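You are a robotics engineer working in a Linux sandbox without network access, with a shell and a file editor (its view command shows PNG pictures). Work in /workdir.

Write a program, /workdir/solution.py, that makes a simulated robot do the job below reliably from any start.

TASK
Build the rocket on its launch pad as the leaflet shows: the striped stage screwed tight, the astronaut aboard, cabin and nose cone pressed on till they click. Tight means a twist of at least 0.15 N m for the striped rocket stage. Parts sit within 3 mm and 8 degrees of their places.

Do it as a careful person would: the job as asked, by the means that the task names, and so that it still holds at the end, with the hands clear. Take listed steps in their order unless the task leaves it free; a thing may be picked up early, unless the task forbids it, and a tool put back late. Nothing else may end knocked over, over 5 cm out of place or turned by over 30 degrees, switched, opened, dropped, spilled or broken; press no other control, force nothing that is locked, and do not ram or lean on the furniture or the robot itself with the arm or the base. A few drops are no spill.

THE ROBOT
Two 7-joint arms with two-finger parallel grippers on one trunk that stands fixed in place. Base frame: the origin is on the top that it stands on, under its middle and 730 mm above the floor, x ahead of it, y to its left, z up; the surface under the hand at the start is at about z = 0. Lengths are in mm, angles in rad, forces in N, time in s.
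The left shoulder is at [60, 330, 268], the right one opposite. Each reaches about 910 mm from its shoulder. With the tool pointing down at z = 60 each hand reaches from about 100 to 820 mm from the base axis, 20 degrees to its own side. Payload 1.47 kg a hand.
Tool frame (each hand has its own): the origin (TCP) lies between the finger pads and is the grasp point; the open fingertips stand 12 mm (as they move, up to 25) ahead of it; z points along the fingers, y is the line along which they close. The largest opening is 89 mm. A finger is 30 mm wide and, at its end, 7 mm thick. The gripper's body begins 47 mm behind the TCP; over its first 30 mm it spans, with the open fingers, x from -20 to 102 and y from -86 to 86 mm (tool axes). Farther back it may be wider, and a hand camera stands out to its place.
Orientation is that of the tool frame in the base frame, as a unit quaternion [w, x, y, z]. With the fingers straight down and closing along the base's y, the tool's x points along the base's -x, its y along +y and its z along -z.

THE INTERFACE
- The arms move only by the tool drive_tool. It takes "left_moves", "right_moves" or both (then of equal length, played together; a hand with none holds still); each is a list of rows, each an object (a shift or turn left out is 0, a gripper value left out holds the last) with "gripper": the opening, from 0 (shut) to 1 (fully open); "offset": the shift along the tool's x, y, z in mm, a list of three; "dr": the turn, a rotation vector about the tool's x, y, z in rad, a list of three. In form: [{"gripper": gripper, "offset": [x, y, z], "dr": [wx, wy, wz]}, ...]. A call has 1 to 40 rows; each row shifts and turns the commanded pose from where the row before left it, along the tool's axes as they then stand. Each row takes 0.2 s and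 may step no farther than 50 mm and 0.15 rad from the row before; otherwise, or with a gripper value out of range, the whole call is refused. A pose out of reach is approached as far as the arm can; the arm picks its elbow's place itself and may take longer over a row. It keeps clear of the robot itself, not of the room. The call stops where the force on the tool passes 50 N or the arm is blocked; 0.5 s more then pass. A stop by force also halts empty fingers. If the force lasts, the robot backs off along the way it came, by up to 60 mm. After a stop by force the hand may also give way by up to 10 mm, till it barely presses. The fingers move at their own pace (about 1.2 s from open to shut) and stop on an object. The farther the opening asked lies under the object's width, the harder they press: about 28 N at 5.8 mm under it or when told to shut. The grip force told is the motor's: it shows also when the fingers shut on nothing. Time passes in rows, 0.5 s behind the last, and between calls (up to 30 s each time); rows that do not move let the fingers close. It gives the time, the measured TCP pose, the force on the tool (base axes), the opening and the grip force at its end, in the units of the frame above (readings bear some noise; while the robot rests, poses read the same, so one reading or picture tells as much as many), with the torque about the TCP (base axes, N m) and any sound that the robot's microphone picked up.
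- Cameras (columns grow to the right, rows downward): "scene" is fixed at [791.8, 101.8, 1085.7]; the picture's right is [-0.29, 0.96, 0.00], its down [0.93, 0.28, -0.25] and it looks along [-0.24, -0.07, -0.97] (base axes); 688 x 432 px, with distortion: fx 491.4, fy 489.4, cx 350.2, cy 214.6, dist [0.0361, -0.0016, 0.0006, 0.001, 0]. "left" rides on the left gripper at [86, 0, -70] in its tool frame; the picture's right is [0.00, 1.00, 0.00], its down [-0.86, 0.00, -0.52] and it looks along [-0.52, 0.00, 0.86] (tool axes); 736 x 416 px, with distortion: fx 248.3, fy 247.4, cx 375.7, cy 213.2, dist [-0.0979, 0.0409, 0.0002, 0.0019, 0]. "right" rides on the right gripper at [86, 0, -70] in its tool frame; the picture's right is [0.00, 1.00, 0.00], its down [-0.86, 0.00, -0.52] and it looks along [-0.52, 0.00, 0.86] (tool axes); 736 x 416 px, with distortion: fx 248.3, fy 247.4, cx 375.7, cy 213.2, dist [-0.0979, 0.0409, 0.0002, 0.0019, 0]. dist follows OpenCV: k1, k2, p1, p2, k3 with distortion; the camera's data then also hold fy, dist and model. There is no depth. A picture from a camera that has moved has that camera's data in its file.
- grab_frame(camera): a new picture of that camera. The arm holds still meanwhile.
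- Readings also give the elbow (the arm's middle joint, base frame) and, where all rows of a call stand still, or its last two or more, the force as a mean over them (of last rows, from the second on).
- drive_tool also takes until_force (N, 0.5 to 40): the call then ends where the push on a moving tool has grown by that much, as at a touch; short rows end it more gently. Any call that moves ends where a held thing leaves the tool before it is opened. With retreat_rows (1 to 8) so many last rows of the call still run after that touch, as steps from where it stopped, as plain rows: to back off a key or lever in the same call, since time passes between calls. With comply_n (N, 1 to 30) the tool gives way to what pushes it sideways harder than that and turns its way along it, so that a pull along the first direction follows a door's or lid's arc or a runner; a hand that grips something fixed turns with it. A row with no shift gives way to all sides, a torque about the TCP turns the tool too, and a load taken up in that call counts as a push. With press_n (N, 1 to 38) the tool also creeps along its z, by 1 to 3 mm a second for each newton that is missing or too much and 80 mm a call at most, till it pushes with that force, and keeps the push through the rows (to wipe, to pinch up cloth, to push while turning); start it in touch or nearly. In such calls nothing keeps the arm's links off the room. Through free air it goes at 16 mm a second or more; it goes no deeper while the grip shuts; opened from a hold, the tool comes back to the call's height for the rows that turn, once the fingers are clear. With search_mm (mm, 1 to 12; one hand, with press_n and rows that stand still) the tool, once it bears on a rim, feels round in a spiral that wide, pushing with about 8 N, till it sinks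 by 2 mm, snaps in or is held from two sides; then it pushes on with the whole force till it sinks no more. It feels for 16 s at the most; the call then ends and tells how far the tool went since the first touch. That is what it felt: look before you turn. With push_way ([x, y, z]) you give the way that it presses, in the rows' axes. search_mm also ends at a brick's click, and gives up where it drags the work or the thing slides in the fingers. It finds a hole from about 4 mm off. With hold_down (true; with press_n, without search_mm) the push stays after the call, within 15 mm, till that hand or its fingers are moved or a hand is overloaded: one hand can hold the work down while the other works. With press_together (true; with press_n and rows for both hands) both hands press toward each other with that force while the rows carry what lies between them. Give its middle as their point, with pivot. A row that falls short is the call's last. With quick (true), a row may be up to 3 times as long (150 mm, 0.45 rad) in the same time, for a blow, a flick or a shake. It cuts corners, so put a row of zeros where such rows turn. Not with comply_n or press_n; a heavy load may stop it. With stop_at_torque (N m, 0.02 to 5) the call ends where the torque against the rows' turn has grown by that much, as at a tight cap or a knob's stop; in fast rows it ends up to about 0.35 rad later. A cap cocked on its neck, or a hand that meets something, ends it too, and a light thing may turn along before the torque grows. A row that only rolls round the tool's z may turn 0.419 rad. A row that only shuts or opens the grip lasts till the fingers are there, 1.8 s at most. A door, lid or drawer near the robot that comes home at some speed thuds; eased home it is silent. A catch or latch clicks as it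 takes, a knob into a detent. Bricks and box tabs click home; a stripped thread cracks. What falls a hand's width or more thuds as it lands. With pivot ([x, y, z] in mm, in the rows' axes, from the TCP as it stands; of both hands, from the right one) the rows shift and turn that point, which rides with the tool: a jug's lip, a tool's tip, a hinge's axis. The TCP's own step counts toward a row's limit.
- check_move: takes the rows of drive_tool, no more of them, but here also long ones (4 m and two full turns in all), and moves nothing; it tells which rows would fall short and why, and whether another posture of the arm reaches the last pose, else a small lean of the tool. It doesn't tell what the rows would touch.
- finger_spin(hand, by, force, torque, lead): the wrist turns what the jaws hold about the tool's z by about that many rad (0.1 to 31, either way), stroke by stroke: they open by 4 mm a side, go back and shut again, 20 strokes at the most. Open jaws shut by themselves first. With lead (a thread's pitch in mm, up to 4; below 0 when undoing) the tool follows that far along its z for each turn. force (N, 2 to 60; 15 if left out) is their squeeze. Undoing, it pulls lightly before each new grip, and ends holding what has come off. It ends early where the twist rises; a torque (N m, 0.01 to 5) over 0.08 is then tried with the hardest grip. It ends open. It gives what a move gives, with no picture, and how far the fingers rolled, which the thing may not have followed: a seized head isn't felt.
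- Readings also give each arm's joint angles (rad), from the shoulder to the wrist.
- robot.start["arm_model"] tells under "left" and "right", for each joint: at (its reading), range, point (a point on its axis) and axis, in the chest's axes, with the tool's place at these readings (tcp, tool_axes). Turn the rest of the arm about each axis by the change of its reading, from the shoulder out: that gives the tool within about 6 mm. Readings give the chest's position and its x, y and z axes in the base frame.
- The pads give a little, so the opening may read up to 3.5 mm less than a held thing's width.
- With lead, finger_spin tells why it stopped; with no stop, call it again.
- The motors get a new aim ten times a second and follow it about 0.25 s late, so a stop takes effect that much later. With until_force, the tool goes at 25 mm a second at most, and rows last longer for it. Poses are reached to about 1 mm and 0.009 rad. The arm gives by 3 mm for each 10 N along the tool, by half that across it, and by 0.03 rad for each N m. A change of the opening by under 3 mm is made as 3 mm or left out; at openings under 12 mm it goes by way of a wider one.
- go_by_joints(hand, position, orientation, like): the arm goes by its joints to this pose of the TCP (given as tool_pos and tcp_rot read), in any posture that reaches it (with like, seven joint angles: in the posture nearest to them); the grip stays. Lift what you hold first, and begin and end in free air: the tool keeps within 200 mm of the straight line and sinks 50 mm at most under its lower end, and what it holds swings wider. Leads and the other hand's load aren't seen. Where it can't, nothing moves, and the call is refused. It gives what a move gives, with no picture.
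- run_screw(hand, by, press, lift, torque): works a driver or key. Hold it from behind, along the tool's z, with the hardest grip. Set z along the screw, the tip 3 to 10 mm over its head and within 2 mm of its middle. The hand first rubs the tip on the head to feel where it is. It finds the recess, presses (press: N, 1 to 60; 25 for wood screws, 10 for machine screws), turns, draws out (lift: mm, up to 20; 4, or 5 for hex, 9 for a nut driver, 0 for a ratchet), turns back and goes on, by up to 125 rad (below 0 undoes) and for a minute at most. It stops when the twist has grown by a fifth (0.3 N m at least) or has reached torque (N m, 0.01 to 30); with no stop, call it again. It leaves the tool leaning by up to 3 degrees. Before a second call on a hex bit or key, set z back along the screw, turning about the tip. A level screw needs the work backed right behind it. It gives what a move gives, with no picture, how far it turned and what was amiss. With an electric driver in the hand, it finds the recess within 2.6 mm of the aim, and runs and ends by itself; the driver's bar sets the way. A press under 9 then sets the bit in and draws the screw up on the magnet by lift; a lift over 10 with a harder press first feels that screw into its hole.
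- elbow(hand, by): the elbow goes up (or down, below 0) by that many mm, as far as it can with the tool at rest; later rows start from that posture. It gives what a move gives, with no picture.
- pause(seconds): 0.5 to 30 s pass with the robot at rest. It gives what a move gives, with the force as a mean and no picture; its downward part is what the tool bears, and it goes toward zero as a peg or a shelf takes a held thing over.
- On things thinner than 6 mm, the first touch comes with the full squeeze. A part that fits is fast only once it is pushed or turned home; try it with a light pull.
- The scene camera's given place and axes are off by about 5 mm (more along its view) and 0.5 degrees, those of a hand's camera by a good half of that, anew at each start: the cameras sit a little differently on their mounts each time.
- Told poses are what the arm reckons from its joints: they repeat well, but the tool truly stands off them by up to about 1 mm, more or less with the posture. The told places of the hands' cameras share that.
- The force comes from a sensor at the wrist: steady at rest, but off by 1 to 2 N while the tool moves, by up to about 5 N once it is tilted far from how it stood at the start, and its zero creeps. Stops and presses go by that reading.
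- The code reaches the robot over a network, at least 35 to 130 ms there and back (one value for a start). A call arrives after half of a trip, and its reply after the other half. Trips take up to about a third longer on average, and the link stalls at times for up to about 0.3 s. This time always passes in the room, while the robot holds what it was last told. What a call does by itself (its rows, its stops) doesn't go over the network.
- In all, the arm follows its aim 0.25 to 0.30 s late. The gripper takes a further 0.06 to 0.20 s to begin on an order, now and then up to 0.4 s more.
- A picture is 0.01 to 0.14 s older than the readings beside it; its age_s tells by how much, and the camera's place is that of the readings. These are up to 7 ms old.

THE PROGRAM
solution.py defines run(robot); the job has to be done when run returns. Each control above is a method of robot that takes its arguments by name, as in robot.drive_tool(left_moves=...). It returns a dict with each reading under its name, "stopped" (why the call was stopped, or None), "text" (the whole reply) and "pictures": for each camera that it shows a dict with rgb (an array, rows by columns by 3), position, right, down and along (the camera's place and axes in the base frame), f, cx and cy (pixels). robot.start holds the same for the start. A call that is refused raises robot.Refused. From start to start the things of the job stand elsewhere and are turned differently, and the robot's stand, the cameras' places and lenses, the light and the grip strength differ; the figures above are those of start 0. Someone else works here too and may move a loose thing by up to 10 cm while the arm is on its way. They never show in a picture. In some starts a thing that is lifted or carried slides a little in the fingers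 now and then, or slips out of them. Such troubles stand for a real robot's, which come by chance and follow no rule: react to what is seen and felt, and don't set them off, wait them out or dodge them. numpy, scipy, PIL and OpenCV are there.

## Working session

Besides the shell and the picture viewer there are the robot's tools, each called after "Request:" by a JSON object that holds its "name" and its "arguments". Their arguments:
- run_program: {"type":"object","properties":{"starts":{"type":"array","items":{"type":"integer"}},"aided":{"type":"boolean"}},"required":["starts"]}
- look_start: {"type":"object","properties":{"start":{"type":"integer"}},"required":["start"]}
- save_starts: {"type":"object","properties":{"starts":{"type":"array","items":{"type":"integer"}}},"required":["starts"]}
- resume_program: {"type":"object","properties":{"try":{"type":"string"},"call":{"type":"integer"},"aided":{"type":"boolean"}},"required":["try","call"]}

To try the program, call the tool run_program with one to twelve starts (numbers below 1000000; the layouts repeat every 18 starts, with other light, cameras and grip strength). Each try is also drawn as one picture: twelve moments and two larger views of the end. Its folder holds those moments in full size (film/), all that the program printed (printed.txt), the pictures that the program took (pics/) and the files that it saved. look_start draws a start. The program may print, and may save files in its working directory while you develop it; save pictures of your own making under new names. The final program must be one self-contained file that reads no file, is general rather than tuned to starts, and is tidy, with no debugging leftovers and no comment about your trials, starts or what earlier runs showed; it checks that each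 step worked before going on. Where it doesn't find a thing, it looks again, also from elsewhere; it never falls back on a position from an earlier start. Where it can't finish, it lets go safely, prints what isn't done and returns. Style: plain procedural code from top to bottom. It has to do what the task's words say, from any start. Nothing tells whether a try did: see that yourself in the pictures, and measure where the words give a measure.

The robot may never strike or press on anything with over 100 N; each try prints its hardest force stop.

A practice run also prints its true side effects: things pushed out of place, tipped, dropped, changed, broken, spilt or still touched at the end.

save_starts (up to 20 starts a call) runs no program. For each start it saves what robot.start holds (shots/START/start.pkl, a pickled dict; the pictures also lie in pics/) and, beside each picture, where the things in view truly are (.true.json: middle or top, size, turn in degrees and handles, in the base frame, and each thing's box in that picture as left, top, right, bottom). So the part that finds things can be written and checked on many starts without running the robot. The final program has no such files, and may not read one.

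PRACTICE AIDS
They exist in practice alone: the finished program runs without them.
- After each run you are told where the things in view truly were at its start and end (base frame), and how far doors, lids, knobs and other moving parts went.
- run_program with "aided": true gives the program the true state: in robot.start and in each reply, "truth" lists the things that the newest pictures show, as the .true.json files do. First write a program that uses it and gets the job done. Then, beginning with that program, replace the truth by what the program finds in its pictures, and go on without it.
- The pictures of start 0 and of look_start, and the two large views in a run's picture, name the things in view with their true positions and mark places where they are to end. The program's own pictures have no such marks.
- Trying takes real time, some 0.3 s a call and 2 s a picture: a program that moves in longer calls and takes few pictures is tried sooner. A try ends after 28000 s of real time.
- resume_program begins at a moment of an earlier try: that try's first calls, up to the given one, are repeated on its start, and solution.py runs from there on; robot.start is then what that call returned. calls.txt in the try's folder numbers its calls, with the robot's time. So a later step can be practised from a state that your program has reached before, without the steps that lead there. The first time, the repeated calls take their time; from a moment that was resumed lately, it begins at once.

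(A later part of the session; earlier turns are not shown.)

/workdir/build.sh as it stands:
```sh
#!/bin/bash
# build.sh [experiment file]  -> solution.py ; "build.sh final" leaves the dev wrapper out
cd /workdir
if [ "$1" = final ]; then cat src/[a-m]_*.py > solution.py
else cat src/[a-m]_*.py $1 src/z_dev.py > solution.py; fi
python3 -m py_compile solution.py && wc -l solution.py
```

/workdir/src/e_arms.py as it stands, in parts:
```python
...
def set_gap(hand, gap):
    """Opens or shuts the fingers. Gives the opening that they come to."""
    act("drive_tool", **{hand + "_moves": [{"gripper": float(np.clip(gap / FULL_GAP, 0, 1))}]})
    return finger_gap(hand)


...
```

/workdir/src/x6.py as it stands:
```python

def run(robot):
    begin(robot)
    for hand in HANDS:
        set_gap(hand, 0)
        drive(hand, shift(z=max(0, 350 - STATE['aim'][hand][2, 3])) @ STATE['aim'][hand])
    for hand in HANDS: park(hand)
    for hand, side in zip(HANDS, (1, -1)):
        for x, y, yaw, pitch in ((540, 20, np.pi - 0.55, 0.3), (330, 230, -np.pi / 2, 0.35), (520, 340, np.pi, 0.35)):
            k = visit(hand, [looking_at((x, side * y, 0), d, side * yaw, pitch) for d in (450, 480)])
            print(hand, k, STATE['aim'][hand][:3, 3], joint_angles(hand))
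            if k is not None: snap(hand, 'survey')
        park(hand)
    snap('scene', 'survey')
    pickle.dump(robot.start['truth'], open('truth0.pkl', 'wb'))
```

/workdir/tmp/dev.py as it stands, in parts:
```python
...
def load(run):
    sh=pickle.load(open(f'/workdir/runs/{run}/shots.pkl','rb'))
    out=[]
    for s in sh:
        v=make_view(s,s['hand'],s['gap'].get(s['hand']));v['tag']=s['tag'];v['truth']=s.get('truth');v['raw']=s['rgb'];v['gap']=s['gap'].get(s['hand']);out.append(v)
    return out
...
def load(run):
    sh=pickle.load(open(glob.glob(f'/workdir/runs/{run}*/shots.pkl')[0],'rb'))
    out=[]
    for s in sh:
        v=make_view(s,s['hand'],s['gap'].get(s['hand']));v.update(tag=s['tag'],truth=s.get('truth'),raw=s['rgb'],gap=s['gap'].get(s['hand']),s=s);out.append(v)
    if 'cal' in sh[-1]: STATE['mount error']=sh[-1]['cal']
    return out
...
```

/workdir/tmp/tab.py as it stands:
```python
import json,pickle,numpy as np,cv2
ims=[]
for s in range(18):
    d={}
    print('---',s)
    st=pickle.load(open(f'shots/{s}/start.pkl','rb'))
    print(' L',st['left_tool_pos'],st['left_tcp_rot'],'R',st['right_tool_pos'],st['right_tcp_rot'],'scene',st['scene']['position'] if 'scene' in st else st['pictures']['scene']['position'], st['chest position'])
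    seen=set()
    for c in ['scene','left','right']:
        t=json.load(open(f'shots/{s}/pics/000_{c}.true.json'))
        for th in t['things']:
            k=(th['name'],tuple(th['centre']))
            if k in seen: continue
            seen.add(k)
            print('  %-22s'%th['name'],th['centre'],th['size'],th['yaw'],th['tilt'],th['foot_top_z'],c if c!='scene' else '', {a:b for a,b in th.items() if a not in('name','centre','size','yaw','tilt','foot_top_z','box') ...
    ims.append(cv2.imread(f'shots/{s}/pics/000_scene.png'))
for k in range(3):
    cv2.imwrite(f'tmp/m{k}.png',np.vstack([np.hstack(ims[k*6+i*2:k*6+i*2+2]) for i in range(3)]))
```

View /workdir/tmp/a.png

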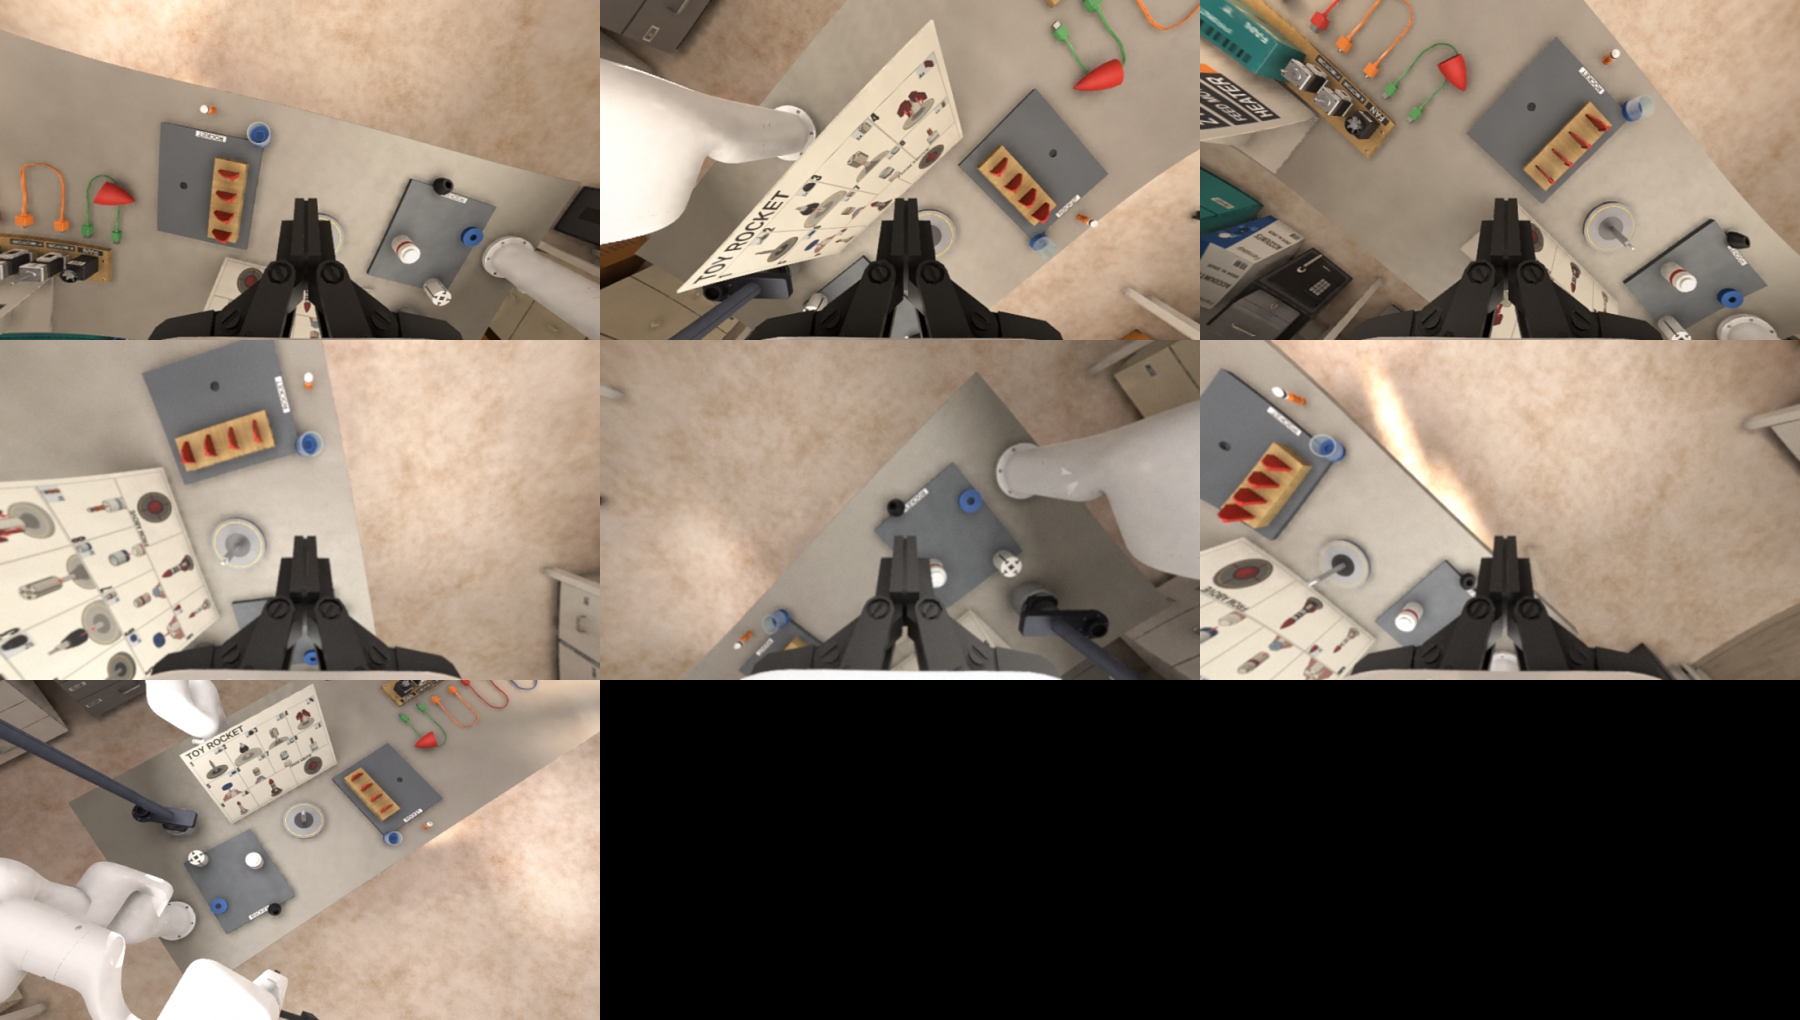

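View /workdir/runs/015_start14/film.png

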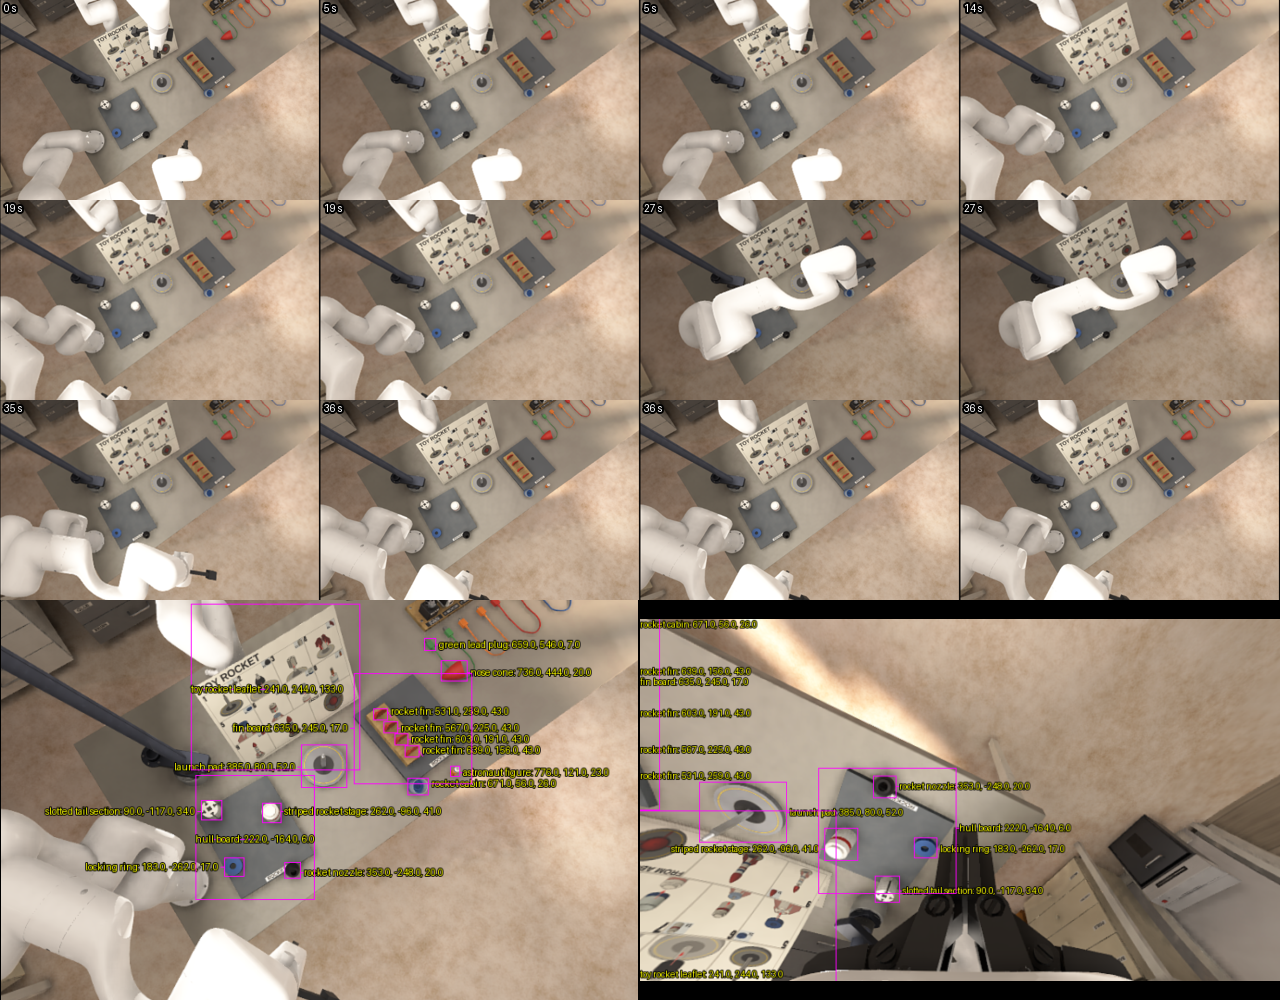

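```bash
cd /workdir && python3 - <<'E'
import pickle
sh=pickle.load(open('runs/015_start14/shots.pkl','rb'))
print([ (t['centre'],t['yaw']) for t in pickle.load(open('runs/015_start14/truth0.pkl','rb')) if 'leaf' in t['name']])
for s in sh:
    print(s['time'],[ (t['centre'],t['yaw'],t['size']) for t in s['truth'] if 'leaf' in t['name']], s['joints'])
E
python3 tmp/tab.py | grep -E "^---|leaflet| L " | cut -c1-200
```

```text
[([228.0, 256.0, 133.0], 41.0)]
15.9 [] {'left': array([ 0.562,  0.286,  0.019,  1.356, -0.019,  1.201,  0.037]), 'right': array([-0.469, -0.522, -0.016,  2.089, -0.009,  1.576, -0.185])}
19.2 [([241.0, 244.0, 133.0], 44.0, [420.0, 193.0, 265.0])] {'left': array([ 0.504, -0.555,  0.009,  2.135, -0.305,  1.731,  2.056]), 'right': array([-0.469, -0.522, -0.016,  2.089, -0.009,  1.576, -0.183])}
22.6 [([241.0, 244.0, 133.0], 44.0, [420.0, 193.0, 265.0])] {'left': array([-0.024, -0.211,  0.002,  1.955,  0.01 ,  1.051, -0.03 ]), 'right': array([-0.469, -0.522, -0.016,  2.089, -0.009,  1.576, -0.183])}
26.9 [([241.0, 244.0, 133.0], 44.0, [420.0, 193.0, 265.0])] {'left': array([-2.740e-01, -4.220e-01, -1.000e-02,  2.187e+00, -2.000e-03,
        1.377e+00,  1.200e-02]), 'right': array([ 0.564,  0.284,  0.01 ,  1.358, -0.009,  1.201,  0.024])}
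31.1 [([241.0, 244.0, 133.0], 44.0, [420.0, 193.0, 265.0])] {'left': array([-2.740e-01, -4.240e-01, -1.000e-02,  2.189e+00, -2.000e-03,
        1.377e+00,  1.200e-02]), 'right': array([ 0.503, -0.55 ,  0.009,  2.126, -0.302,  1.737,  2.056])}
34.5 [([241.0, 244.0, 133.0], 44.0, [420.0, 193.0, 265.0])] {'left': array([-2.740e-01, -4.220e-01, -1.000e-02,  2.187e+00, -2.000e-03,
        1.377e+00,  1.200e-02]), 'right': array([ 0.005, -0.216, -0.024,  1.965,  0.   ,  1.04 , -0.021])}
36.1 [([241.0, 244.0, 133.0], 44.0, [420.0, 193.0, 265.0])] {'left': array([-2.740e-01, -4.220e-01, -1.000e-02,  2.187e+00, -2.000e-03,
        1.377e+00,  1.200e-02]), 'right': array([-0.276, -0.426, -0.007,  2.192, -0.005,  1.372,  0.021])}
--- 0
 L [368.0, 133.2, 325.8] [0.0, 0.0, 1.0, 0.0] R [349.6, -176.2, 332.5] [0.0, 0.0, 1.0, 0.0] scene [ 791.8  101.8 1085.7] [-0.0, -0.0, 268.0]
  toy rocket leaflet     [174.0, 6.0, 133.0] [420.0, 193.0, 265.0] 89.0 0 [0.0, 265.0]  
--- 1
 L [383.9, 78.6, 289.5] [0.0, 0.0, 1.0, 0.0] R [490.7, -349.9, 275.3] [0.0, 0.0, 1.0, 0.0] scene [ 796.1  109.1 1041.5] [0.0, -0.1, 268.0]
  toy rocket leaflet     [169.0, -41.0, 133.0] [420.0, 193.0, 265.0] 94.0 0 [0.0, 265.0]  
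--- 2
 L [361.3, 150.8, 321.8] [-0.001, -0.001, 1.0, -0.001] R [549.6, -329.8, 321.7] [0.0, 0.0, 1.0, 0.0] scene [ 759.5  -67.6 1086.8] [0.1, -0.1, 268.1]
  toy rocket leaflet     [172.0, 18.0, 133.0] [420.0, 193.0, 265.0] 94.0 0 [0.0, 265.0]  
--- 3
 L [373.3, 119.8, 329.0] [-0.001, -0.001, 1.0, 0.0] R [405.8, -222.1, 326.1] [0.0, 0.0, 1.0, -0.001] scene [ 938.7  199.1 1383.6] [0.1, 0.1, 268.0]
  toy rocket leaflet     [218.0, -83.0, 133.0] [420.0, 193.0, 265.0] 91.0 0 [0.0, 265.0]  
--- 4
 L [439.0, 147.5, 265.5] [0.0, 0.0, 1.0, 0.0] R [425.5, -184.2, 294.2] [0.001, 0.001, 1.0, -0.001] scene [ 820.3 -105.9 1034.5] [-0.0, 0.1, 267.9]
  toy rocket leaflet     [183.0, -36.0, 133.0] [420.0, 193.0, 265.0] 93.0 0 [0.0, 265.0]  
--- 5
 L [383.1, 80.4, 328.9] [0.0, 0.0, 1.0, 0.0] R [384.8, -257.0, 329.5] [0.0, 0.0, 1.0, 0.0] scene [ 715.5 -149.1 1029.6] [-0.1, 0.0, 268.1]
  toy rocket leaflet     [182.0, -25.0, 133.0] [420.0, 193.0, 265.0] 87.0 0 [0.0, 265.0]  
--- 6
 L [441.6, 137.8, 244.1] [0.0, 0.001, 1.0, 0.0] R [341.6, -192.7, 344.3] [-0.002, 0.003, 1.0, 0.003] scene [ 723.7 -385.1 1006.6] [0.1, -0.2, 267.9]
  toy rocket leaflet     [187.0, -49.0, 133.0] [420.0, 193.0, 265.0] 87.0 0 [0.0, 265.0]  
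--- 7
 L [373.0, 119.5, 315.8] [0.0, 0.0, 1.0, 0.0] R [417.9, -333.1, 308.6] [0.001, 0.001, 1.0, 0.001] scene [ 850.2  -47.8 1017.6] [0.1, 0.1, 267.9]
  toy rocket leaflet     [218.0, -20.0, 133.0] [420.0, 193.0, 265.0] 94.0 0 [0.0, 265.0]  
--- 8
 L [366.1, 137.8, 328.2] [-0.001, -0.001, 1.0, -0.002] R [343.2, -189.0, 336.2] [0.001, 0.0, 1.0, 0.001] scene [ 857.1 -138.7 1069.5] [0.2, 0.2, 268.0]
  toy rocket leaflet     [184.0, 39.0, 133.0] [420.0, 193.0, 265.0] 84.0 0 [0.0, 265.0]  
--- 9
 L [441.4, 138.8, 253.2] [0.0, 0.0, 1.0, 0.0] R [432.5, -163.8, 293.5] [0.0, 0.0, 1.0, 0.0] scene [ 950.2  264.4 1407.9] [0.0, -0.0, 268.1]
  toy rocket leaflet     [206.0, 43.0, 133.0] [420.0, 193.0, 265.0] 89.0 0 [0.0, 265.0]  
--- 10
 L [388.7, 47.1, 324.6] [0.0, 0.0, 1.0, 0.0] R [457.8, -342.1, 257.9] [0.0, 0.002, 1.0, 0.0] scene [ 829.1  -66.8 1125.7] [-0.0, -0.1, 268.0]
  toy rocket leaflet     [184.0, -17.0, 133.0] [420.0, 193.0, 265.0] 96.0 0 [0.0, 265.0]  
--- 11
 L [451.6, 101.2, 254.8] [0.0, 0.0, 1.0, 0.0] R [389.5, -250.7, 307.5] [0.001, 0.001, 1.0, 0.0] scene [891.3 573.3 749.7] [0.1, -0.1, 268.1]
  toy rocket leaflet     [192.0, -35.0, 133.0] [420.0, 193.0, 265.0] 93.0 0 [0.0, 265.0]  
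--- 12
 L [425.6, 181.2, 311.3] [0.0, 0.0, 1.0, 0.0] R [356.9, -160.1, 324.2] [-0.001, 0.001, 1.0, 0.0] scene [ 789.8 -186.3 1117.7] [-0.1, 0.1, 268.0]
  toy rocket leaflet     [198.0, -2.0, 133.0] [420.0, 193.0, 265.0] 93.0 0 [0.0, 265.0]  
--- 13
 L [462.0, 24.7, 279.7] [0.0, 0.0, 1.0, 0.0] R [413.5, -356.1, 278.8] [-0.001, 0.001, 1.0, -0.001] scene [ 787.5  274.2 1147.7] [-0.0, 0.1, 268.1]
  toy rocket leaflet     [182.0, -45.0, 133.0] [420.0, 193.0, 265.0] 93.0 0 [0.0, 265.0]  
--- 14
 L [368.6, 133.1, 352.7] [0.0, -0.001, 1.0, -0.001] R [550.1, -331.0, 216.3] [0.002, 0.001, 1.0, 0.0] scene [ 454.5 -274.2 1102.3] [0.1, -0.0, 268.0]
  toy rocket leaflet     [228.0, 256.0, 133.0] [420.0, 193.0, 265.0] 41.0 0 [0.0, 265.0]  
--- 15
 L [442.9, 134.2, 291.7] [0.0, 0.0, 1.0, 0.0] R [437.7, -149.4, 244.6] [0.0, 0.0, 1.0, 0.0] scene [ 915.8  256.9 1456.3] [0.0, -0.1, 268.1]
  toy rocket leaflet     [190.0, 42.0, 133.0] [420.0, 193.0, 265.0] 89.0 0 [0.0, 265.0]  
--- 16
 L [406.6, 220.6, 315.2] [0.001, 0.001, 1.0, 0.0] R [372.9, -119.0, 301.3] [0.0, 0.0, 1.0, 0.0] scene [ 888.5 -107.9 1097.5] [0.0, 0.1, 268.1]
  toy rocket leaflet     [180.0, -2.0, 133.0] [420.0, 193.0, 265.0] 93.0 0 [0.0, 265.0]  
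--- 17
 L [378.8, 100.5, 330.9] [0.0, -0.001, 1.0, 0.0] R [371.2, -276.0, 352.4] [0.0, 0.0, 1.0, 0.0] scene [ 729.6  -38.  1155.5] [-0.0, 0.0, 268.1]
  toy rocket leaflet     [184.0, 26.0, 133.0] [420.0, 193.0, 265.0] 83.0 0 [0.0, 265.0]  
```

```bash
cd /workdir
sed -i 's/^        set_gap(hand, 0)\n//' src/x6.py && python3 - <<'E'
s=open('/workdir/src/x6.py').read().replace("        set_gap(hand, 0)\n","")
open('/workdir/src/x6.py','w').write(s)
E
cat src/x6.py; ./build.sh src/x6.py
```

```text
def run(robot):
    begin(robot)
    for hand in HANDS:
        drive(hand, shift(z=max(0, 350 - STATE['aim'][hand][2, 3])) @ STATE['aim'][hand])
    for hand in HANDS: park(hand)
    for hand, side in zip(HANDS, (1, -1)):
        for x, y, yaw, pitch in ((540, 20, np.pi - 0.55, 0.3), (330, 230, -np.pi / 2, 0.35), (520, 340, np.pi, 0.35)):
            k = visit(hand, [looking_at((x, side * y, 0), d, side * yaw, pitch) for d in (450, 480)])
            print(hand, k, STATE['aim'][hand][:3, 3], joint_angles(hand))
            if k is not None: snap(hand, 'survey')
        park(hand)
    snap('scene', 'survey')
    pickle.dump(robot.start['truth'], open('truth0.pkl', 'wb'))
1011 solution.py
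```

Request:
{"name": "run_program", "arguments": {"starts": [18,19,20,21,22,23,24,25,26], "aided": true}}

```text
start 18: the program ran to its end; ended at 31 s after 19 calls; force stops 0; side effects: none; picture: runs/016_start18/film.png
truly, at the start (base frame, mm): launch pad middle [457.0, 16.0, 52.0], turned 115.0 degrees; rocket nozzle middle [441.0, -149.0, 12.0], turned -55.0 degrees; slotted tail section middle [431.0, -313.0, 34.0], turned -164.0 degrees; locking ring middle [534.0, -254.0, 17.0], turned 102.0 degrees; rocket fin middle [587.0, 275.0, 43.0], turned 85.0 degrees; rocket fin middle [537.0, 279.0, 43.0], turned 85.0 degrees; rocket fin middle [488.0, 283.0, 43.0], turned 85.0 degrees; rocket fin middle [438.0, 287.0, 43.0], turned 85.0 degrees; astronaut figure middle [451.0, 170.0, 23.0], turned -25.0 degrees; striped rocket stage middle [647.0, -34.0, 29.0], turned 164.0 degrees; rocket cabin middle [592.0, 122.0, 20.0], turned 91.0 degrees; nose cone middle [398.0, 404.0, 31.0], turned -147.0 degrees; fin board middle [527.0, 341.0, 17.0], turned 85.0 degrees; toy rocket leaflet middle [174.0, 6.0, 133.0], turned 89.0 degrees; hull board middle [491.0, -296.0, 6.0], turned 88.0 degrees
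truly, at the end (base frame, mm): launch pad middle [457.0, 16.0, 52.0], turned 115.0 degrees; rocket nozzle middle [441.0, -149.0, 12.0], turned -55.0 degrees; slotted tail section middle [431.0, -313.0, 34.0], turned -164.0 degrees; locking ring middle [534.0, -254.0, 17.0], turned 102.0 degrees; rocket fin middle [587.0, 275.0, 43.0], turned 85.0 degrees; rocket fin middle [537.0, 279.0, 43.0], turned 85.0 degrees; rocket fin middle [488.0, 283.0, 43.0], turned 85.0 degrees; rocket fin middle [438.0, 287.0, 43.0], turned 85.0 degrees; astronaut figure middle [451.0, 170.0, 23.0], turned -25.0 degrees; striped rocket stage middle [647.0, -34.0, 29.0], turned 164.0 degrees; rocket cabin middle [592.0, 122.0, 20.0], turned 91.0 degrees; nose cone middle [398.0, 404.0, 31.0], turned -147.0 degrees; fin board middle [527.0, 341.0, 17.0], turned 85.0 degrees; hull board middle [491.0, -296.0, 6.0], turned 88.0 degrees; green test lead middle [381.0, 590.0, 3.0]; green lead plug middle [281.0, 552.0, 7.0], turned 90.0 degrees
left 1 [586.28  -8.37 373.56] [ 0.55  0.28  0.03  1.37 -0.01  1.19  0.03]
left 1 [330.   265.55 375.81] [ 0.5  -0.56  0.01  2.13 -0.3   1.73  2.05]
left 1 [555.55 340.   375.81] [ 0.01 -0.21 -0.03  1.96 -0.    1.05 -0.02]
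right 1 [586.28   8.37 373.56] [ 0.56  0.29  0.03  1.34 -0.02  1.21  0.04]
right 1 [ 330.   -265.55  375.81] [ 0.5  -0.55  0.01  2.13 -0.3   1.73  2.06]
right 1 [ 555.55 -340.    375.81] [ 0.   -0.21 -0.02  1.96 -0.    1.05 -0.02]
real 29 cpu 0 pictures 7

start 19: the program ran to its end; ended at 29 s after 19 calls; force stops 0; side effects: none; picture: runs/016_start19/film.png
truly, at the start (base frame, mm): launch pad middle [413.0, -106.0, 52.0], turned 90.0 degrees; rocket nozzle middle [576.0, -184.0, 12.0], turned -126.0 degrees; slotted tail section middle [418.0, -293.0, 34.0], turned 110.0 degrees; locking ring middle [392.0, -397.0, 17.0], turned -137.0 degrees; rocket fin middle [532.0, 169.0, 43.0], turned 84.0 degrees; rocket fin middle [482.0, 175.0, 43.0], turned 84.0 degrees; rocket fin middle [433.0, 180.0, 43.0], turned 84.0 degrees; rocket fin middle [383.0, 186.0, 43.0], turned 84.0 degrees; astronaut figure middle [418.0, 54.0, 23.0], turned -31.0 degrees; striped rocket stage middle [652.0, -162.0, 29.0], turned 15.0 degrees; rocket cabin middle [588.0, 253.0, 32.0], turned 165.0 degrees; nose cone middle [509.0, 89.0, 20.0], turned 131.0 degrees; toy rocket leaflet middle [169.0, -41.0, 133.0], turned 94.0 degrees; fin board middle [474.0, 237.0, 17.0], turned 84.0 degrees; hull board middle [481.0, -398.0, 6.0], turned 87.0 degrees
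truly, at the end (base frame, mm): launch pad middle [413.0, -106.0, 52.0], turned 90.0 degrees; rocket nozzle middle [576.0, -184.0, 12.0], turned -126.0 degrees; slotted tail section middle [418.0, -293.0, 34.0], turned 110.0 degrees; locking ring middle [392.0, -397.0, 17.0], turned -137.0 degrees; rocket fin middle [532.0, 169.0, 43.0], turned 84.0 degrees; rocket fin middle [482.0, 175.0, 43.0], turned 84.0 degrees; rocket fin middle [433.0, 180.0, 43.0], turned 84.0 degrees; rocket fin middle [383.0, 186.0, 43.0], turned 84.0 degrees; astronaut figure middle [418.0, 54.0, 23.0], turned -31.0 degrees; striped rocket stage middle [652.0, -162.0, 29.0], turned 15.0 degrees; rocket cabin middle [588.0, 253.0, 32.0], turned 165.0 degrees; nose cone middle [509.0, 89.0, 20.0], turned 131.0 degrees; green test lead middle [381.0, 490.0, 3.0]; hull board middle [481.0, -398.0, 6.0], turned 87.0 degrees; green lead plug middle [281.0, 452.0, 7.0], turned 90.0 degrees; green lead plug middle [281.0, 528.0, 7.0], turned 90.0 degrees
left 1 [586.28  -8.37 373.56] [ 0.56  0.29  0.01  1.35 -0.01  1.2   0.02]
left 1 [330.   265.55 375.81] [ 0.5  -0.55  0.01  2.13 -0.3   1.73  2.06]
left 1 [555.55 340.   375.81] [ 0.01 -0.22 -0.03  1.96  0.01  1.04 -0.02]
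right 1 [586.28   8.37 373.56] [ 0.56  0.29  0.02  1.35 -0.02  1.2   0.03]
right 1 [ 330.   -265.55  375.81] [ 0.5  -0.56  0.01  2.13 -0.31  1.73  2.06]
right 1 [ 555.55 -340.    375.81] [-0.01 -0.21 -0.01  1.96  0.01  1.05 -0.02]
real 29 cpu 0 pictures 7

start 20: the program ran to its end; ended at 28 s after 19 calls; force stops 0; side effects: none; picture: runs/016_start20/film.png
truly, at the start (base frame, mm): launch pad middle [467.0, 58.0, 52.0], turned 106.0 degrees; rocket nozzle middle [639.0, 80.0, 12.0], turned 82.0 degrees; slotted tail section middle [501.0, -87.0, 22.0], turned -122.0 degrees; locking ring middle [374.0, -225.0, 12.0], turned 178.0 degrees; rocket fin middle [536.0, 248.0, 43.0], turned 92.0 degrees; rocket fin middle [486.0, 246.0, 43.0], turned 92.0 degrees; rocket fin middle [436.0, 245.0, 43.0], turned 92.0 degrees; rocket fin middle [386.0, 243.0, 43.0], turned 92.0 degrees; astronaut figure middle [345.0, 127.0, 23.0], turned -146.0 degrees; striped rocket stage middle [657.0, -90.0, 29.0], turned 80.0 degrees; rocket cabin middle [540.0, 316.0, 32.0], turned 71.0 degrees; nose cone middle [369.0, 438.0, 27.0], turned -178.0 degrees; hull board middle [520.0, -290.0, 6.0], turned 79.0 degrees; toy rocket leaflet middle [172.0, 18.0, 133.0], turned 94.0 degrees; fin board middle [469.0, 307.0, 17.0], turned 92.0 degrees
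truly, at the end (base frame, mm): launch pad middle [467.0, 58.0, 52.0], turned 106.0 degrees; rocket nozzle middle [639.0, 80.0, 12.0], turned 82.0 degrees; slotted tail section middle [501.0, -87.0, 22.0], turned -122.0 degrees; locking ring middle [374.0, -225.0, 12.0], turned 178.0 degrees; rocket fin middle [536.0, 248.0, 43.0], turned 92.0 degrees; rocket fin middle [486.0, 246.0, 43.0], turned 92.0 degrees; rocket fin middle [436.0, 245.0, 43.0], turned 92.0 degrees; rocket fin middle [386.0, 243.0, 43.0], turned 92.0 degrees; astronaut figure middle [345.0, 127.0, 23.0], turned -146.0 degrees; striped rocket stage middle [657.0, -90.0, 29.0], turned 80.0 degrees; rocket cabin middle [540.0, 316.0, 32.0], turned 71.0 degrees; nose cone middle [369.0, 438.0, 27.0], turned -178.0 degrees; fin board middle [469.0, 307.0, 17.0], turned 92.0 degrees; green test lead middle [381.0, 590.0, 3.0]; green lead plug middle [281.0, 552.0, 7.0], turned 90.0 degrees; hull board middle [520.0, -290.0, 6.0], turned 79.0 degrees
left 1 [586.28  -8.37 373.56] [ 0.56  0.29  0.02  1.35 -0.02  1.2   0.03]
left 1 [330.   265.55 375.81] [ 0.5  -0.55  0.01  2.13 -0.3   1.74  2.06]
left 1 [555.55 340.   375.81] [ 0.   -0.21 -0.02  1.97  0.    1.04 -0.02]
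right 1 [586.28   8.37 373.56] [ 0.56  0.29  0.01  1.35 -0.02  1.21  0.03]
right 1 [ 330.   -265.55  375.81] [ 0.5  -0.56  0.01  2.13 -0.3   1.73  2.06]
right 1 [ 555.55 -340.    375.81] [-0.   -0.21 -0.02  1.96  0.    1.04 -0.02]
real 28 cpu 0 pictures 7

start 21: the program ran to its end; ended at 32 s after 19 calls; force stops 0; side effects: none; picture: runs/016_start21/film.png
truly, at the start (base frame, mm): launch pad middle [476.0, -67.0, 52.0], turned 122.0 degrees; rocket nozzle middle [342.0, -379.0, 20.0], turned -135.0 degrees; slotted tail section middle [543.0, -371.0, 34.0], turned 164.0 degrees; locking ring middle [620.0, -80.0, 5.0], turned 105.0 degrees; rocket fin middle [575.0, 179.0, 43.0], turned 86.0 degrees; rocket fin middle [525.0, 183.0, 43.0], turned 86.0 degrees; rocket fin middle [475.0, 187.0, 43.0], turned 86.0 degrees; rocket fin middle [425.0, 190.0, 43.0], turned 86.0 degrees; astronaut figure middle [484.0, 80.0, 23.0], turned -83.0 degrees; striped rocket stage middle [477.0, -271.0, 41.0], turned 11.0 degrees; rocket cabin middle [562.0, 100.0, 26.0], turned -144.0 degrees; nose cone middle [599.0, 268.0, 31.0], turned -154.0 degrees; toy rocket leaflet middle [218.0, -83.0, 133.0], turned 91.0 degrees; hull board middle [493.0, -332.0, 6.0], turned 90.0 degrees; fin board middle [515.0, 245.0, 17.0], turned 86.0 degrees
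truly, at the end (base frame, mm): launch pad middle [476.0, -67.0, 52.0], turned 122.0 degrees; rocket nozzle middle [342.0, -379.0, 20.0], turned -135.0 degrees; slotted tail section middle [543.0, -371.0, 34.0], turned 164.0 degrees; locking ring middle [620.0, -80.0, 5.0], turned 105.0 degrees; rocket fin middle [575.0, 179.0, 43.0], turned 86.0 degrees; rocket fin middle [525.0, 183.0, 43.0], turned 86.0 degrees; rocket fin middle [475.0, 187.0, 43.0], turned 86.0 degrees; rocket fin middle [425.0, 190.0, 43.0], turned 86.0 degrees; astronaut figure middle [484.0, 80.0, 23.0], turned -83.0 degrees; striped rocket stage middle [477.0, -271.0, 41.0], turned 11.0 degrees; rocket cabin middle [562.0, 100.0, 26.0], turned -144.0 degrees; nose cone middle [599.0, 268.0, 31.0], turned -154.0 degrees; green test lead middle [381.0, 490.0, 3.0]; green lead plug middle [281.0, 452.0, 7.0], turned 90.0 degrees; hull board middle [493.0, -332.0, 6.0], turned 90.0 degrees; green lead plug middle [281.0, 528.0, 7.0], turned 90.0 degrees
left 1 [586.28  -8.37 373.56] [ 0.56  0.28  0.02  1.36 -0.01  1.2   0.03]
left 1 [330.   265.55 375.81] [ 0.5  -0.55  0.01  2.13 -0.3   1.74  2.06]
left 1 [555.55 340.   375.81] [-0.01 -0.21 -0.01  1.96  0.01  1.04 -0.03]
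right 1 [586.28   8.37 373.56] [ 0.56  0.29  0.02  1.35 -0.01  1.2   0.03]
right 1 [ 330.   -265.55  375.81] [ 0.51 -0.56  0.01  2.13 -0.31  1.73  2.06]
right 1 [ 555.55 -340.    375.81] [-0.01 -0.21 -0.01  1.96  0.01  1.05 -0.03]
real 30 cpu 0 pictures 7

start 22: the program ran to its end; ended at 32 s after 19 calls; force stops 0; side effects: none; picture: runs/016_start22/film.png
truly, at the start (base frame, mm): launch pad middle [421.0, -41.0, 52.0], turned 7.0 degrees; rocket nozzle middle [388.0, -250.0, 20.0], turned -145.0 degrees; slotted tail section middle [541.0, -355.0, 34.0], turned -113.0 degrees; locking ring middle [634.0, -102.0, 5.0], turned -31.0 degrees; rocket fin middle [587.0, 174.0, 43.0], turned 93.0 degrees; rocket fin middle [537.0, 171.0, 43.0], turned 93.0 degrees; rocket fin middle [487.0, 168.0, 43.0], turned 93.0 degrees; rocket fin middle [437.0, 166.0, 43.0], turned 93.0 degrees; astronaut figure middle [335.0, 164.0, 23.0], turned 118.0 degrees; striped rocket stage middle [535.0, -197.0, 29.0], turned 26.0 degrees; rocket cabin middle [541.0, 5.0, 20.0], turned 74.0 degrees; nose cone middle [580.0, 418.0, 20.0], turned 20.0 degrees; fin board middle [519.0, 231.0, 17.0], turned 93.0 degrees; toy rocket leaflet middle [183.0, -36.0, 133.0], turned 93.0 degrees; hull board middle [491.0, -379.0, 6.0], turned 92.0 degrees; green lead plug middle [281.0, 452.0, 7.0], turned 90.0 degrees
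truly, at the end (base frame, mm): launch pad middle [421.0, -41.0, 52.0], turned 7.0 degrees; rocket nozzle middle [388.0, -250.0, 20.0], turned -145.0 degrees; slotted tail section middle [541.0, -355.0, 34.0], turned -113.0 degrees; locking ring middle [634.0, -102.0, 5.0], turned -31.0 degrees; rocket fin middle [587.0, 174.0, 43.0], turned 93.0 degrees; rocket fin middle [537.0, 171.0, 43.0], turned 93.0 degrees; rocket fin middle [487.0, 168.0, 43.0], turned 93.0 degrees; rocket fin middle [437.0, 166.0, 43.0], turned 93.0 degrees; astronaut figure middle [335.0, 164.0, 23.0], turned 118.0 degrees; striped rocket stage middle [535.0, -197.0, 29.0], turned 26.0 degrees; rocket cabin middle [541.0, 5.0, 20.0], turned 74.0 degrees; nose cone middle [580.0, 418.0, 20.0], turned 20.0 degrees; green test lead middle [381.0, 490.0, 3.0]; hull board middle [491.0, -379.0, 6.0], turned 92.0 degrees; green lead plug middle [281.0, 452.0, 7.0], turned 90.0 degrees; green lead plug middle [281.0, 528.0, 7.0], turned 90.0 degrees
left 1 [586.28  -8.37 373.56] [ 0.56  0.29  0.02  1.35 -0.02  1.21  0.04]
left 1 [330.   265.55 375.81] [ 0.5  -0.56  0.01  2.13 -0.3   1.73  2.06]
left 1 [555.55 340.   375.81] [ 0.   -0.21 -0.02  1.96  0.    1.05 -0.02]
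right 1 [586.28   8.37 373.56] [ 0.55  0.29  0.02  1.36 -0.02  1.2   0.03]
right 1 [ 330.   -265.55  375.81] [ 0.5  -0.55  0.01  2.13 -0.3   1.73  2.06]
right 1 [ 555.55 -340.    375.81] [-0.02 -0.21 -0.01  1.96  0.01  1.04 -0.03]
real 29 cpu 0 pictures 7

start 23: the program ran to its end; ended at 31 s after 19 calls; force stops 0; side effects: none; picture: runs/016_start23/film.png
truly, at the start (base frame, mm): launch pad middle [470.0, -37.0, 52.0], turned -162.0 degrees; rocket nozzle middle [604.0, -232.0, 24.0], turned -33.0 degrees; slotted tail section middle [365.0, -388.0, 34.0], turned 24.0 degrees; locking ring middle [495.0, -383.0, 17.0], turned -82.0 degrees; rocket fin middle [543.0, 238.0, 43.0], turned 92.0 degrees; rocket fin middle [493.0, 236.0, 43.0], turned 92.0 degrees; rocket fin middle [443.0, 235.0, 43.0], turned 92.0 degrees; rocket fin middle [393.0, 233.0, 43.0], turned 92.0 degrees; astronaut figure middle [658.0, 213.0, 23.0], turned -35.0 degrees; striped rocket stage middle [464.0, -481.0, 34.0], turned 134.0 degrees; rocket cabin middle [392.0, 143.0, 20.0], turned -132.0 degrees; nose cone middle [495.0, 77.0, 20.0], turned -91.0 degrees; fin board middle [476.0, 297.0, 17.0], turned 92.0 degrees; hull board middle [504.0, -333.0, 6.0], turned 90.0 degrees; toy rocket leaflet middle [182.0, -25.0, 133.0], turned 87.0 degrees
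truly, at the end (base frame, mm): launch pad middle [470.0, -37.0, 52.0], turned -162.0 degrees; rocket nozzle middle [604.0, -232.0, 24.0], turned -33.0 degrees; slotted tail section middle [365.0, -388.0, 34.0], turned 24.0 degrees; locking ring middle [495.0, -383.0, 17.0], turned -82.0 degrees; rocket fin middle [543.0, 238.0, 43.0], turned 92.0 degrees; rocket fin middle [493.0, 236.0, 43.0], turned 92.0 degrees; rocket fin middle [443.0, 235.0, 43.0], turned 92.0 degrees; rocket fin middle [393.0, 233.0, 43.0], turned 92.0 degrees; astronaut figure middle [658.0, 213.0, 23.0], turned -35.0 degrees; striped rocket stage middle [464.0, -481.0, 34.0], turned 134.0 degrees; rocket cabin middle [392.0, 143.0, 20.0], turned -132.0 degrees; nose cone middle [495.0, 77.0, 20.0], turned -91.0 degrees; green test lead middle [381.0, 540.0, 3.0]; green lead plug middle [281.0, 502.0, 7.0], turned 90.0 degrees; hull board middle [504.0, -333.0, 6.0], turned 90.0 degrees; fin board middle [476.0, 297.0, 17.0], turned 92.0 degrees
left 1 [586.28  -8.37 373.56] [ 0.55  0.28  0.02  1.37 -0.01  1.19  0.03]
left 1 [330.   265.55 375.81] [ 0.51 -0.55  0.01  2.13 -0.3   1.74  2.06]
left 1 [555.55 340.   375.81] [ 0.   -0.21 -0.02  1.96 -0.    1.05 -0.01]
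right 1 [586.28   8.37 373.56] [ 0.55  0.29  0.04  1.35 -0.02  1.2   0.04]
right 1 [ 330.   -265.55  375.81] [ 0.5  -0.56  0.01  2.13 -0.3   1.73  2.06]
right 1 [ 555.55 -340.    375.81] [-0.   -0.21 -0.02  1.96  0.    1.04 -0.02]
real 30 cpu 0 pictures 7

start 24: the program ran to its end; ended at 31 s after 19 calls; force stops 0; side effects: none; picture: runs/016_start24/film.png
truly, at the start (base frame, mm): launch pad middle [480.0, -35.0, 52.0], turned 138.0 degrees; rocket nozzle middle [391.0, -416.0, 20.0], turned -137.0 degrees; slotted tail section middle [543.0, -451.0, 22.0], turned 118.0 degrees; locking ring middle [631.0, -207.0, 17.0], turned 28.0 degrees; rocket fin middle [587.0, 236.0, 43.0], turned 90.0 degrees; rocket fin middle [537.0, 236.0, 43.0], turned 90.0 degrees; rocket fin middle [487.0, 236.0, 43.0], turned 90.0 degrees; rocket fin middle [437.0, 236.0, 43.0], turned 90.0 degrees; astronaut figure middle [669.0, 110.0, 23.0], turned 63.0 degrees; striped rocket stage middle [385.0, -260.0, 41.0], turned 118.0 degrees; rocket cabin middle [685.0, 234.0, 26.0], turned 106.0 degrees; nose cone middle [535.0, 151.0, 20.0], turned 48.0 degrees; hull board middle [491.0, -297.0, 6.0], turned 83.0 degrees; fin board middle [522.0, 297.0, 17.0], turned 90.0 degrees; toy rocket leaflet middle [187.0, -49.0, 133.0], turned 87.0 degrees
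truly, at the end (base frame, mm): launch pad middle [480.0, -35.0, 52.0], turned 138.0 degrees; rocket nozzle middle [391.0, -416.0, 20.0], turned -137.0 degrees; slotted tail section middle [543.0, -451.0, 22.0], turned 118.0 degrees; locking ring middle [631.0, -207.0, 17.0], turned 28.0 degrees; rocket fin middle [587.0, 236.0, 43.0], turned 90.0 degrees; rocket fin middle [537.0, 236.0, 43.0], turned 90.0 degrees; rocket fin middle [487.0, 236.0, 43.0], turned 90.0 degrees; rocket fin middle [437.0, 236.0, 43.0], turned 90.0 degrees; astronaut figure middle [669.0, 110.0, 23.0], turned 63.0 degrees; striped rocket stage middle [385.0, -260.0, 41.0], turned 118.0 degrees; rocket cabin middle [685.0, 234.0, 26.0], turned 106.0 degrees; nose cone middle [535.0, 151.0, 20.0], turned 48.0 degrees; green test lead middle [381.0, 540.0, 3.0]; green lead plug middle [281.0, 502.0, 7.0], turned 90.0 degrees; hull board middle [491.0, -297.0, 6.0], turned 83.0 degrees; fin board middle [522.0, 297.0, 17.0], turned 90.0 degrees
left 1 [586.28  -8.37 373.56] [ 0.56  0.29  0.02  1.36 -0.01  1.2   0.03]
left 1 [330.   265.55 375.81] [ 0.5  -0.56  0.01  2.13 -0.3   1.73  2.06]
left 1 [555.55 340.   375.81] [-0.01 -0.21 -0.01  1.96  0.01  1.04 -0.02]
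right 1 [586.28   8.37 373.56] [ 0.55  0.29  0.03  1.35 -0.02  1.21  0.03]
right 1 [ 330.   -265.55  375.81] [ 0.5  -0.56  0.01  2.13 -0.3   1.73  2.06]
right 1 [ 555.55 -340.    375.81] [-0.01 -0.21 -0.01  1.96  0.    1.05 -0.02]
real 29 cpu 0 pictures 7

start 25: the program ran to its end; ended at 30 s after 19 calls; force stops 0; side effects: none; picture: runs/016_start25/film.png
truly, at the start (base frame, mm): launch pad middle [450.0, -60.0, 52.0], turned 90.0 degrees; rocket nozzle middle [686.0, -306.0, 18.0], turned -3.0 degrees; slotted tail section middle [603.0, -151.0, 22.0], turned -96.0 degrees; locking ring middle [369.0, -310.0, 13.0], turned -141.0 degrees; rocket fin middle [563.0, 192.0, 43.0], turned 93.0 degrees; rocket fin middle [513.0, 189.0, 43.0], turned 93.0 degrees; rocket fin middle [464.0, 187.0, 43.0], turned 93.0 degrees; rocket fin middle [414.0, 184.0, 43.0], turned 93.0 degrees; astronaut figure middle [609.0, -38.0, 23.0], turned 49.0 degrees; striped rocket stage middle [506.0, -173.0, 29.0], turned -174.0 degrees; rocket cabin middle [373.0, 290.0, 32.0], turned 163.0 degrees; nose cone middle [366.0, 62.0, 20.0], turned -161.0 degrees; hull board middle [516.0, -364.0, 6.0], turned 83.0 degrees; toy rocket leaflet middle [218.0, -20.0, 133.0], turned 94.0 degrees; fin board middle [495.0, 250.0, 17.0], turned 93.0 degrees
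truly, at the end (base frame, mm): launch pad middle [450.0, -60.0, 52.0], turned 90.0 degrees; rocket nozzle middle [686.0, -306.0, 18.0], turned -3.0 degrees; slotted tail section middle [603.0, -151.0, 22.0], turned -96.0 degrees; locking ring middle [369.0, -310.0, 13.0], turned -141.0 degrees; rocket fin middle [563.0, 192.0, 43.0], turned 93.0 degrees; rocket fin middle [513.0, 189.0, 43.0], turned 93.0 degrees; rocket fin middle [464.0, 187.0, 43.0], turned 93.0 degrees; rocket fin middle [414.0, 184.0, 43.0], turned 93.0 degrees; astronaut figure middle [609.0, -38.0, 23.0], turned 49.0 degrees; striped rocket stage middle [506.0, -173.0, 29.0], turned -174.0 degrees; rocket cabin middle [373.0, 290.0, 32.0], turned 163.0 degrees; nose cone middle [366.0, 62.0, 20.0], turned -161.0 degrees; green test lead middle [381.0, 490.0, 3.0]; green lead plug middle [281.0, 452.0, 7.0], turned 90.0 degrees; hull board middle [516.0, -364.0, 6.0], turned 83.0 degrees; green lead plug middle [281.0, 528.0, 7.0], turned 90.0 degrees
left 1 [586.28  -8.37 373.56] [ 0.56  0.28  0.02  1.36 -0.02  1.2   0.03]
left 1 [330.   265.55 375.81] [ 0.5  -0.55  0.01  2.13 -0.3   1.73  2.06]
left 1 [555.55 340.   375.81] [-0.01 -0.21 -0.01  1.96  0.01  1.04 -0.02]
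right 1 [586.28   8.37 373.56] [ 0.56  0.29  0.02  1.35 -0.02  1.21  0.03]
right 1 [ 330.   -265.55  375.81] [ 0.5  -0.56  0.01  2.13 -0.3   1.73  2.06]
right 1 [ 555.55 -340.    375.81] [-0.01 -0.21 -0.01  1.96  0.01  1.05 -0.02]
real 28 cpu 0 pictures 7

start 26: the program ran to its end; ended at 30 s after 19 calls; force stops 0; side effects: none; picture: runs/016_start26/film.png
truly, at the start (base frame, mm): launch pad middle [466.0, -17.0, 52.0], turned -99.0 degrees; rocket nozzle middle [445.0, -208.0, 19.0], turned -176.0 degrees; slotted tail section middle [409.0, -455.0, 34.0], turned -70.0 degrees; locking ring middle [343.0, -302.0, 16.0], turned -63.0 degrees; rocket fin middle [536.0, 235.0, 43.0], turned 86.0 degrees; rocket fin middle [486.0, 238.0, 43.0], turned 86.0 degrees; rocket fin middle [437.0, 242.0, 43.0], turned 86.0 degrees; rocket fin middle [387.0, 245.0, 43.0], turned 86.0 degrees; astronaut figure middle [622.0, 156.0, 23.0], turned 59.0 degrees; striped rocket stage middle [660.0, -71.0, 29.0], turned 104.0 degrees; rocket cabin middle [590.0, 222.0, 32.0], turned -22.0 degrees; nose cone middle [597.0, 295.0, 31.0], turned -3.0 degrees; hull board middle [482.0, -348.0, 6.0], turned 84.0 degrees; toy rocket leaflet middle [184.0, 39.0, 133.0], turned 84.0 degrees; fin board middle [476.0, 300.0, 17.0], turned 86.0 degrees
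truly, at the end (base frame, mm): launch pad middle [466.0, -17.0, 52.0], turned -99.0 degrees; rocket nozzle middle [445.0, -208.0, 19.0], turned -176.0 degrees; slotted tail section middle [409.0, -455.0, 34.0], turned -70.0 degrees; locking ring middle [343.0, -302.0, 16.0], turned -63.0 degrees; rocket fin middle [536.0, 235.0, 43.0], turned 86.0 degrees; rocket fin middle [486.0, 238.0, 43.0], turned 86.0 degrees; rocket fin middle [437.0, 242.0, 43.0], turned 86.0 degrees; rocket fin middle [387.0, 245.0, 43.0], turned 86.0 degrees; astronaut figure middle [622.0, 156.0, 23.0], turned 59.0 degrees; striped rocket stage middle [660.0, -71.0, 29.0], turned 104.0 degrees; rocket cabin middle [590.0, 222.0, 32.0], turned -22.0 degrees; nose cone middle [597.0, 295.0, 31.0], turned -3.0 degrees; hull board middle [482.0, -348.0, 6.0], turned 84.0 degrees; green test lead middle [381.0, 540.0, 3.0]; green lead plug middle [281.0, 502.0, 7.0], turned 90.0 degrees; fin board middle [476.0, 300.0, 17.0], turned 86.0 degrees
left 1 [586.28  -8.37 373.56] [ 0.55  0.29  0.03  1.35 -0.02  1.2   0.03]
left 1 [330.   265.55 375.81] [ 0.5  -0.55  0.01  2.13 -0.3   1.73  2.05]
left 1 [555.55 340.   375.81] [-0.   -0.21 -0.02  1.96  0.    1.04 -0.02]
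right 1 [586.28   8.37 373.56] [ 0.55  0.28  0.03  1.36 -0.02  1.19  0.04]
right 1 [ 330.   -265.55  375.81] [ 0.5  -0.56  0.01  2.13 -0.3   1.73  2.06]
right 1 [ 555.55 -340.    375.81] [-0.   -0.21 -0.02  1.96  0.    1.04 -0.02]
real 29 cpu 0 pictures 7
```

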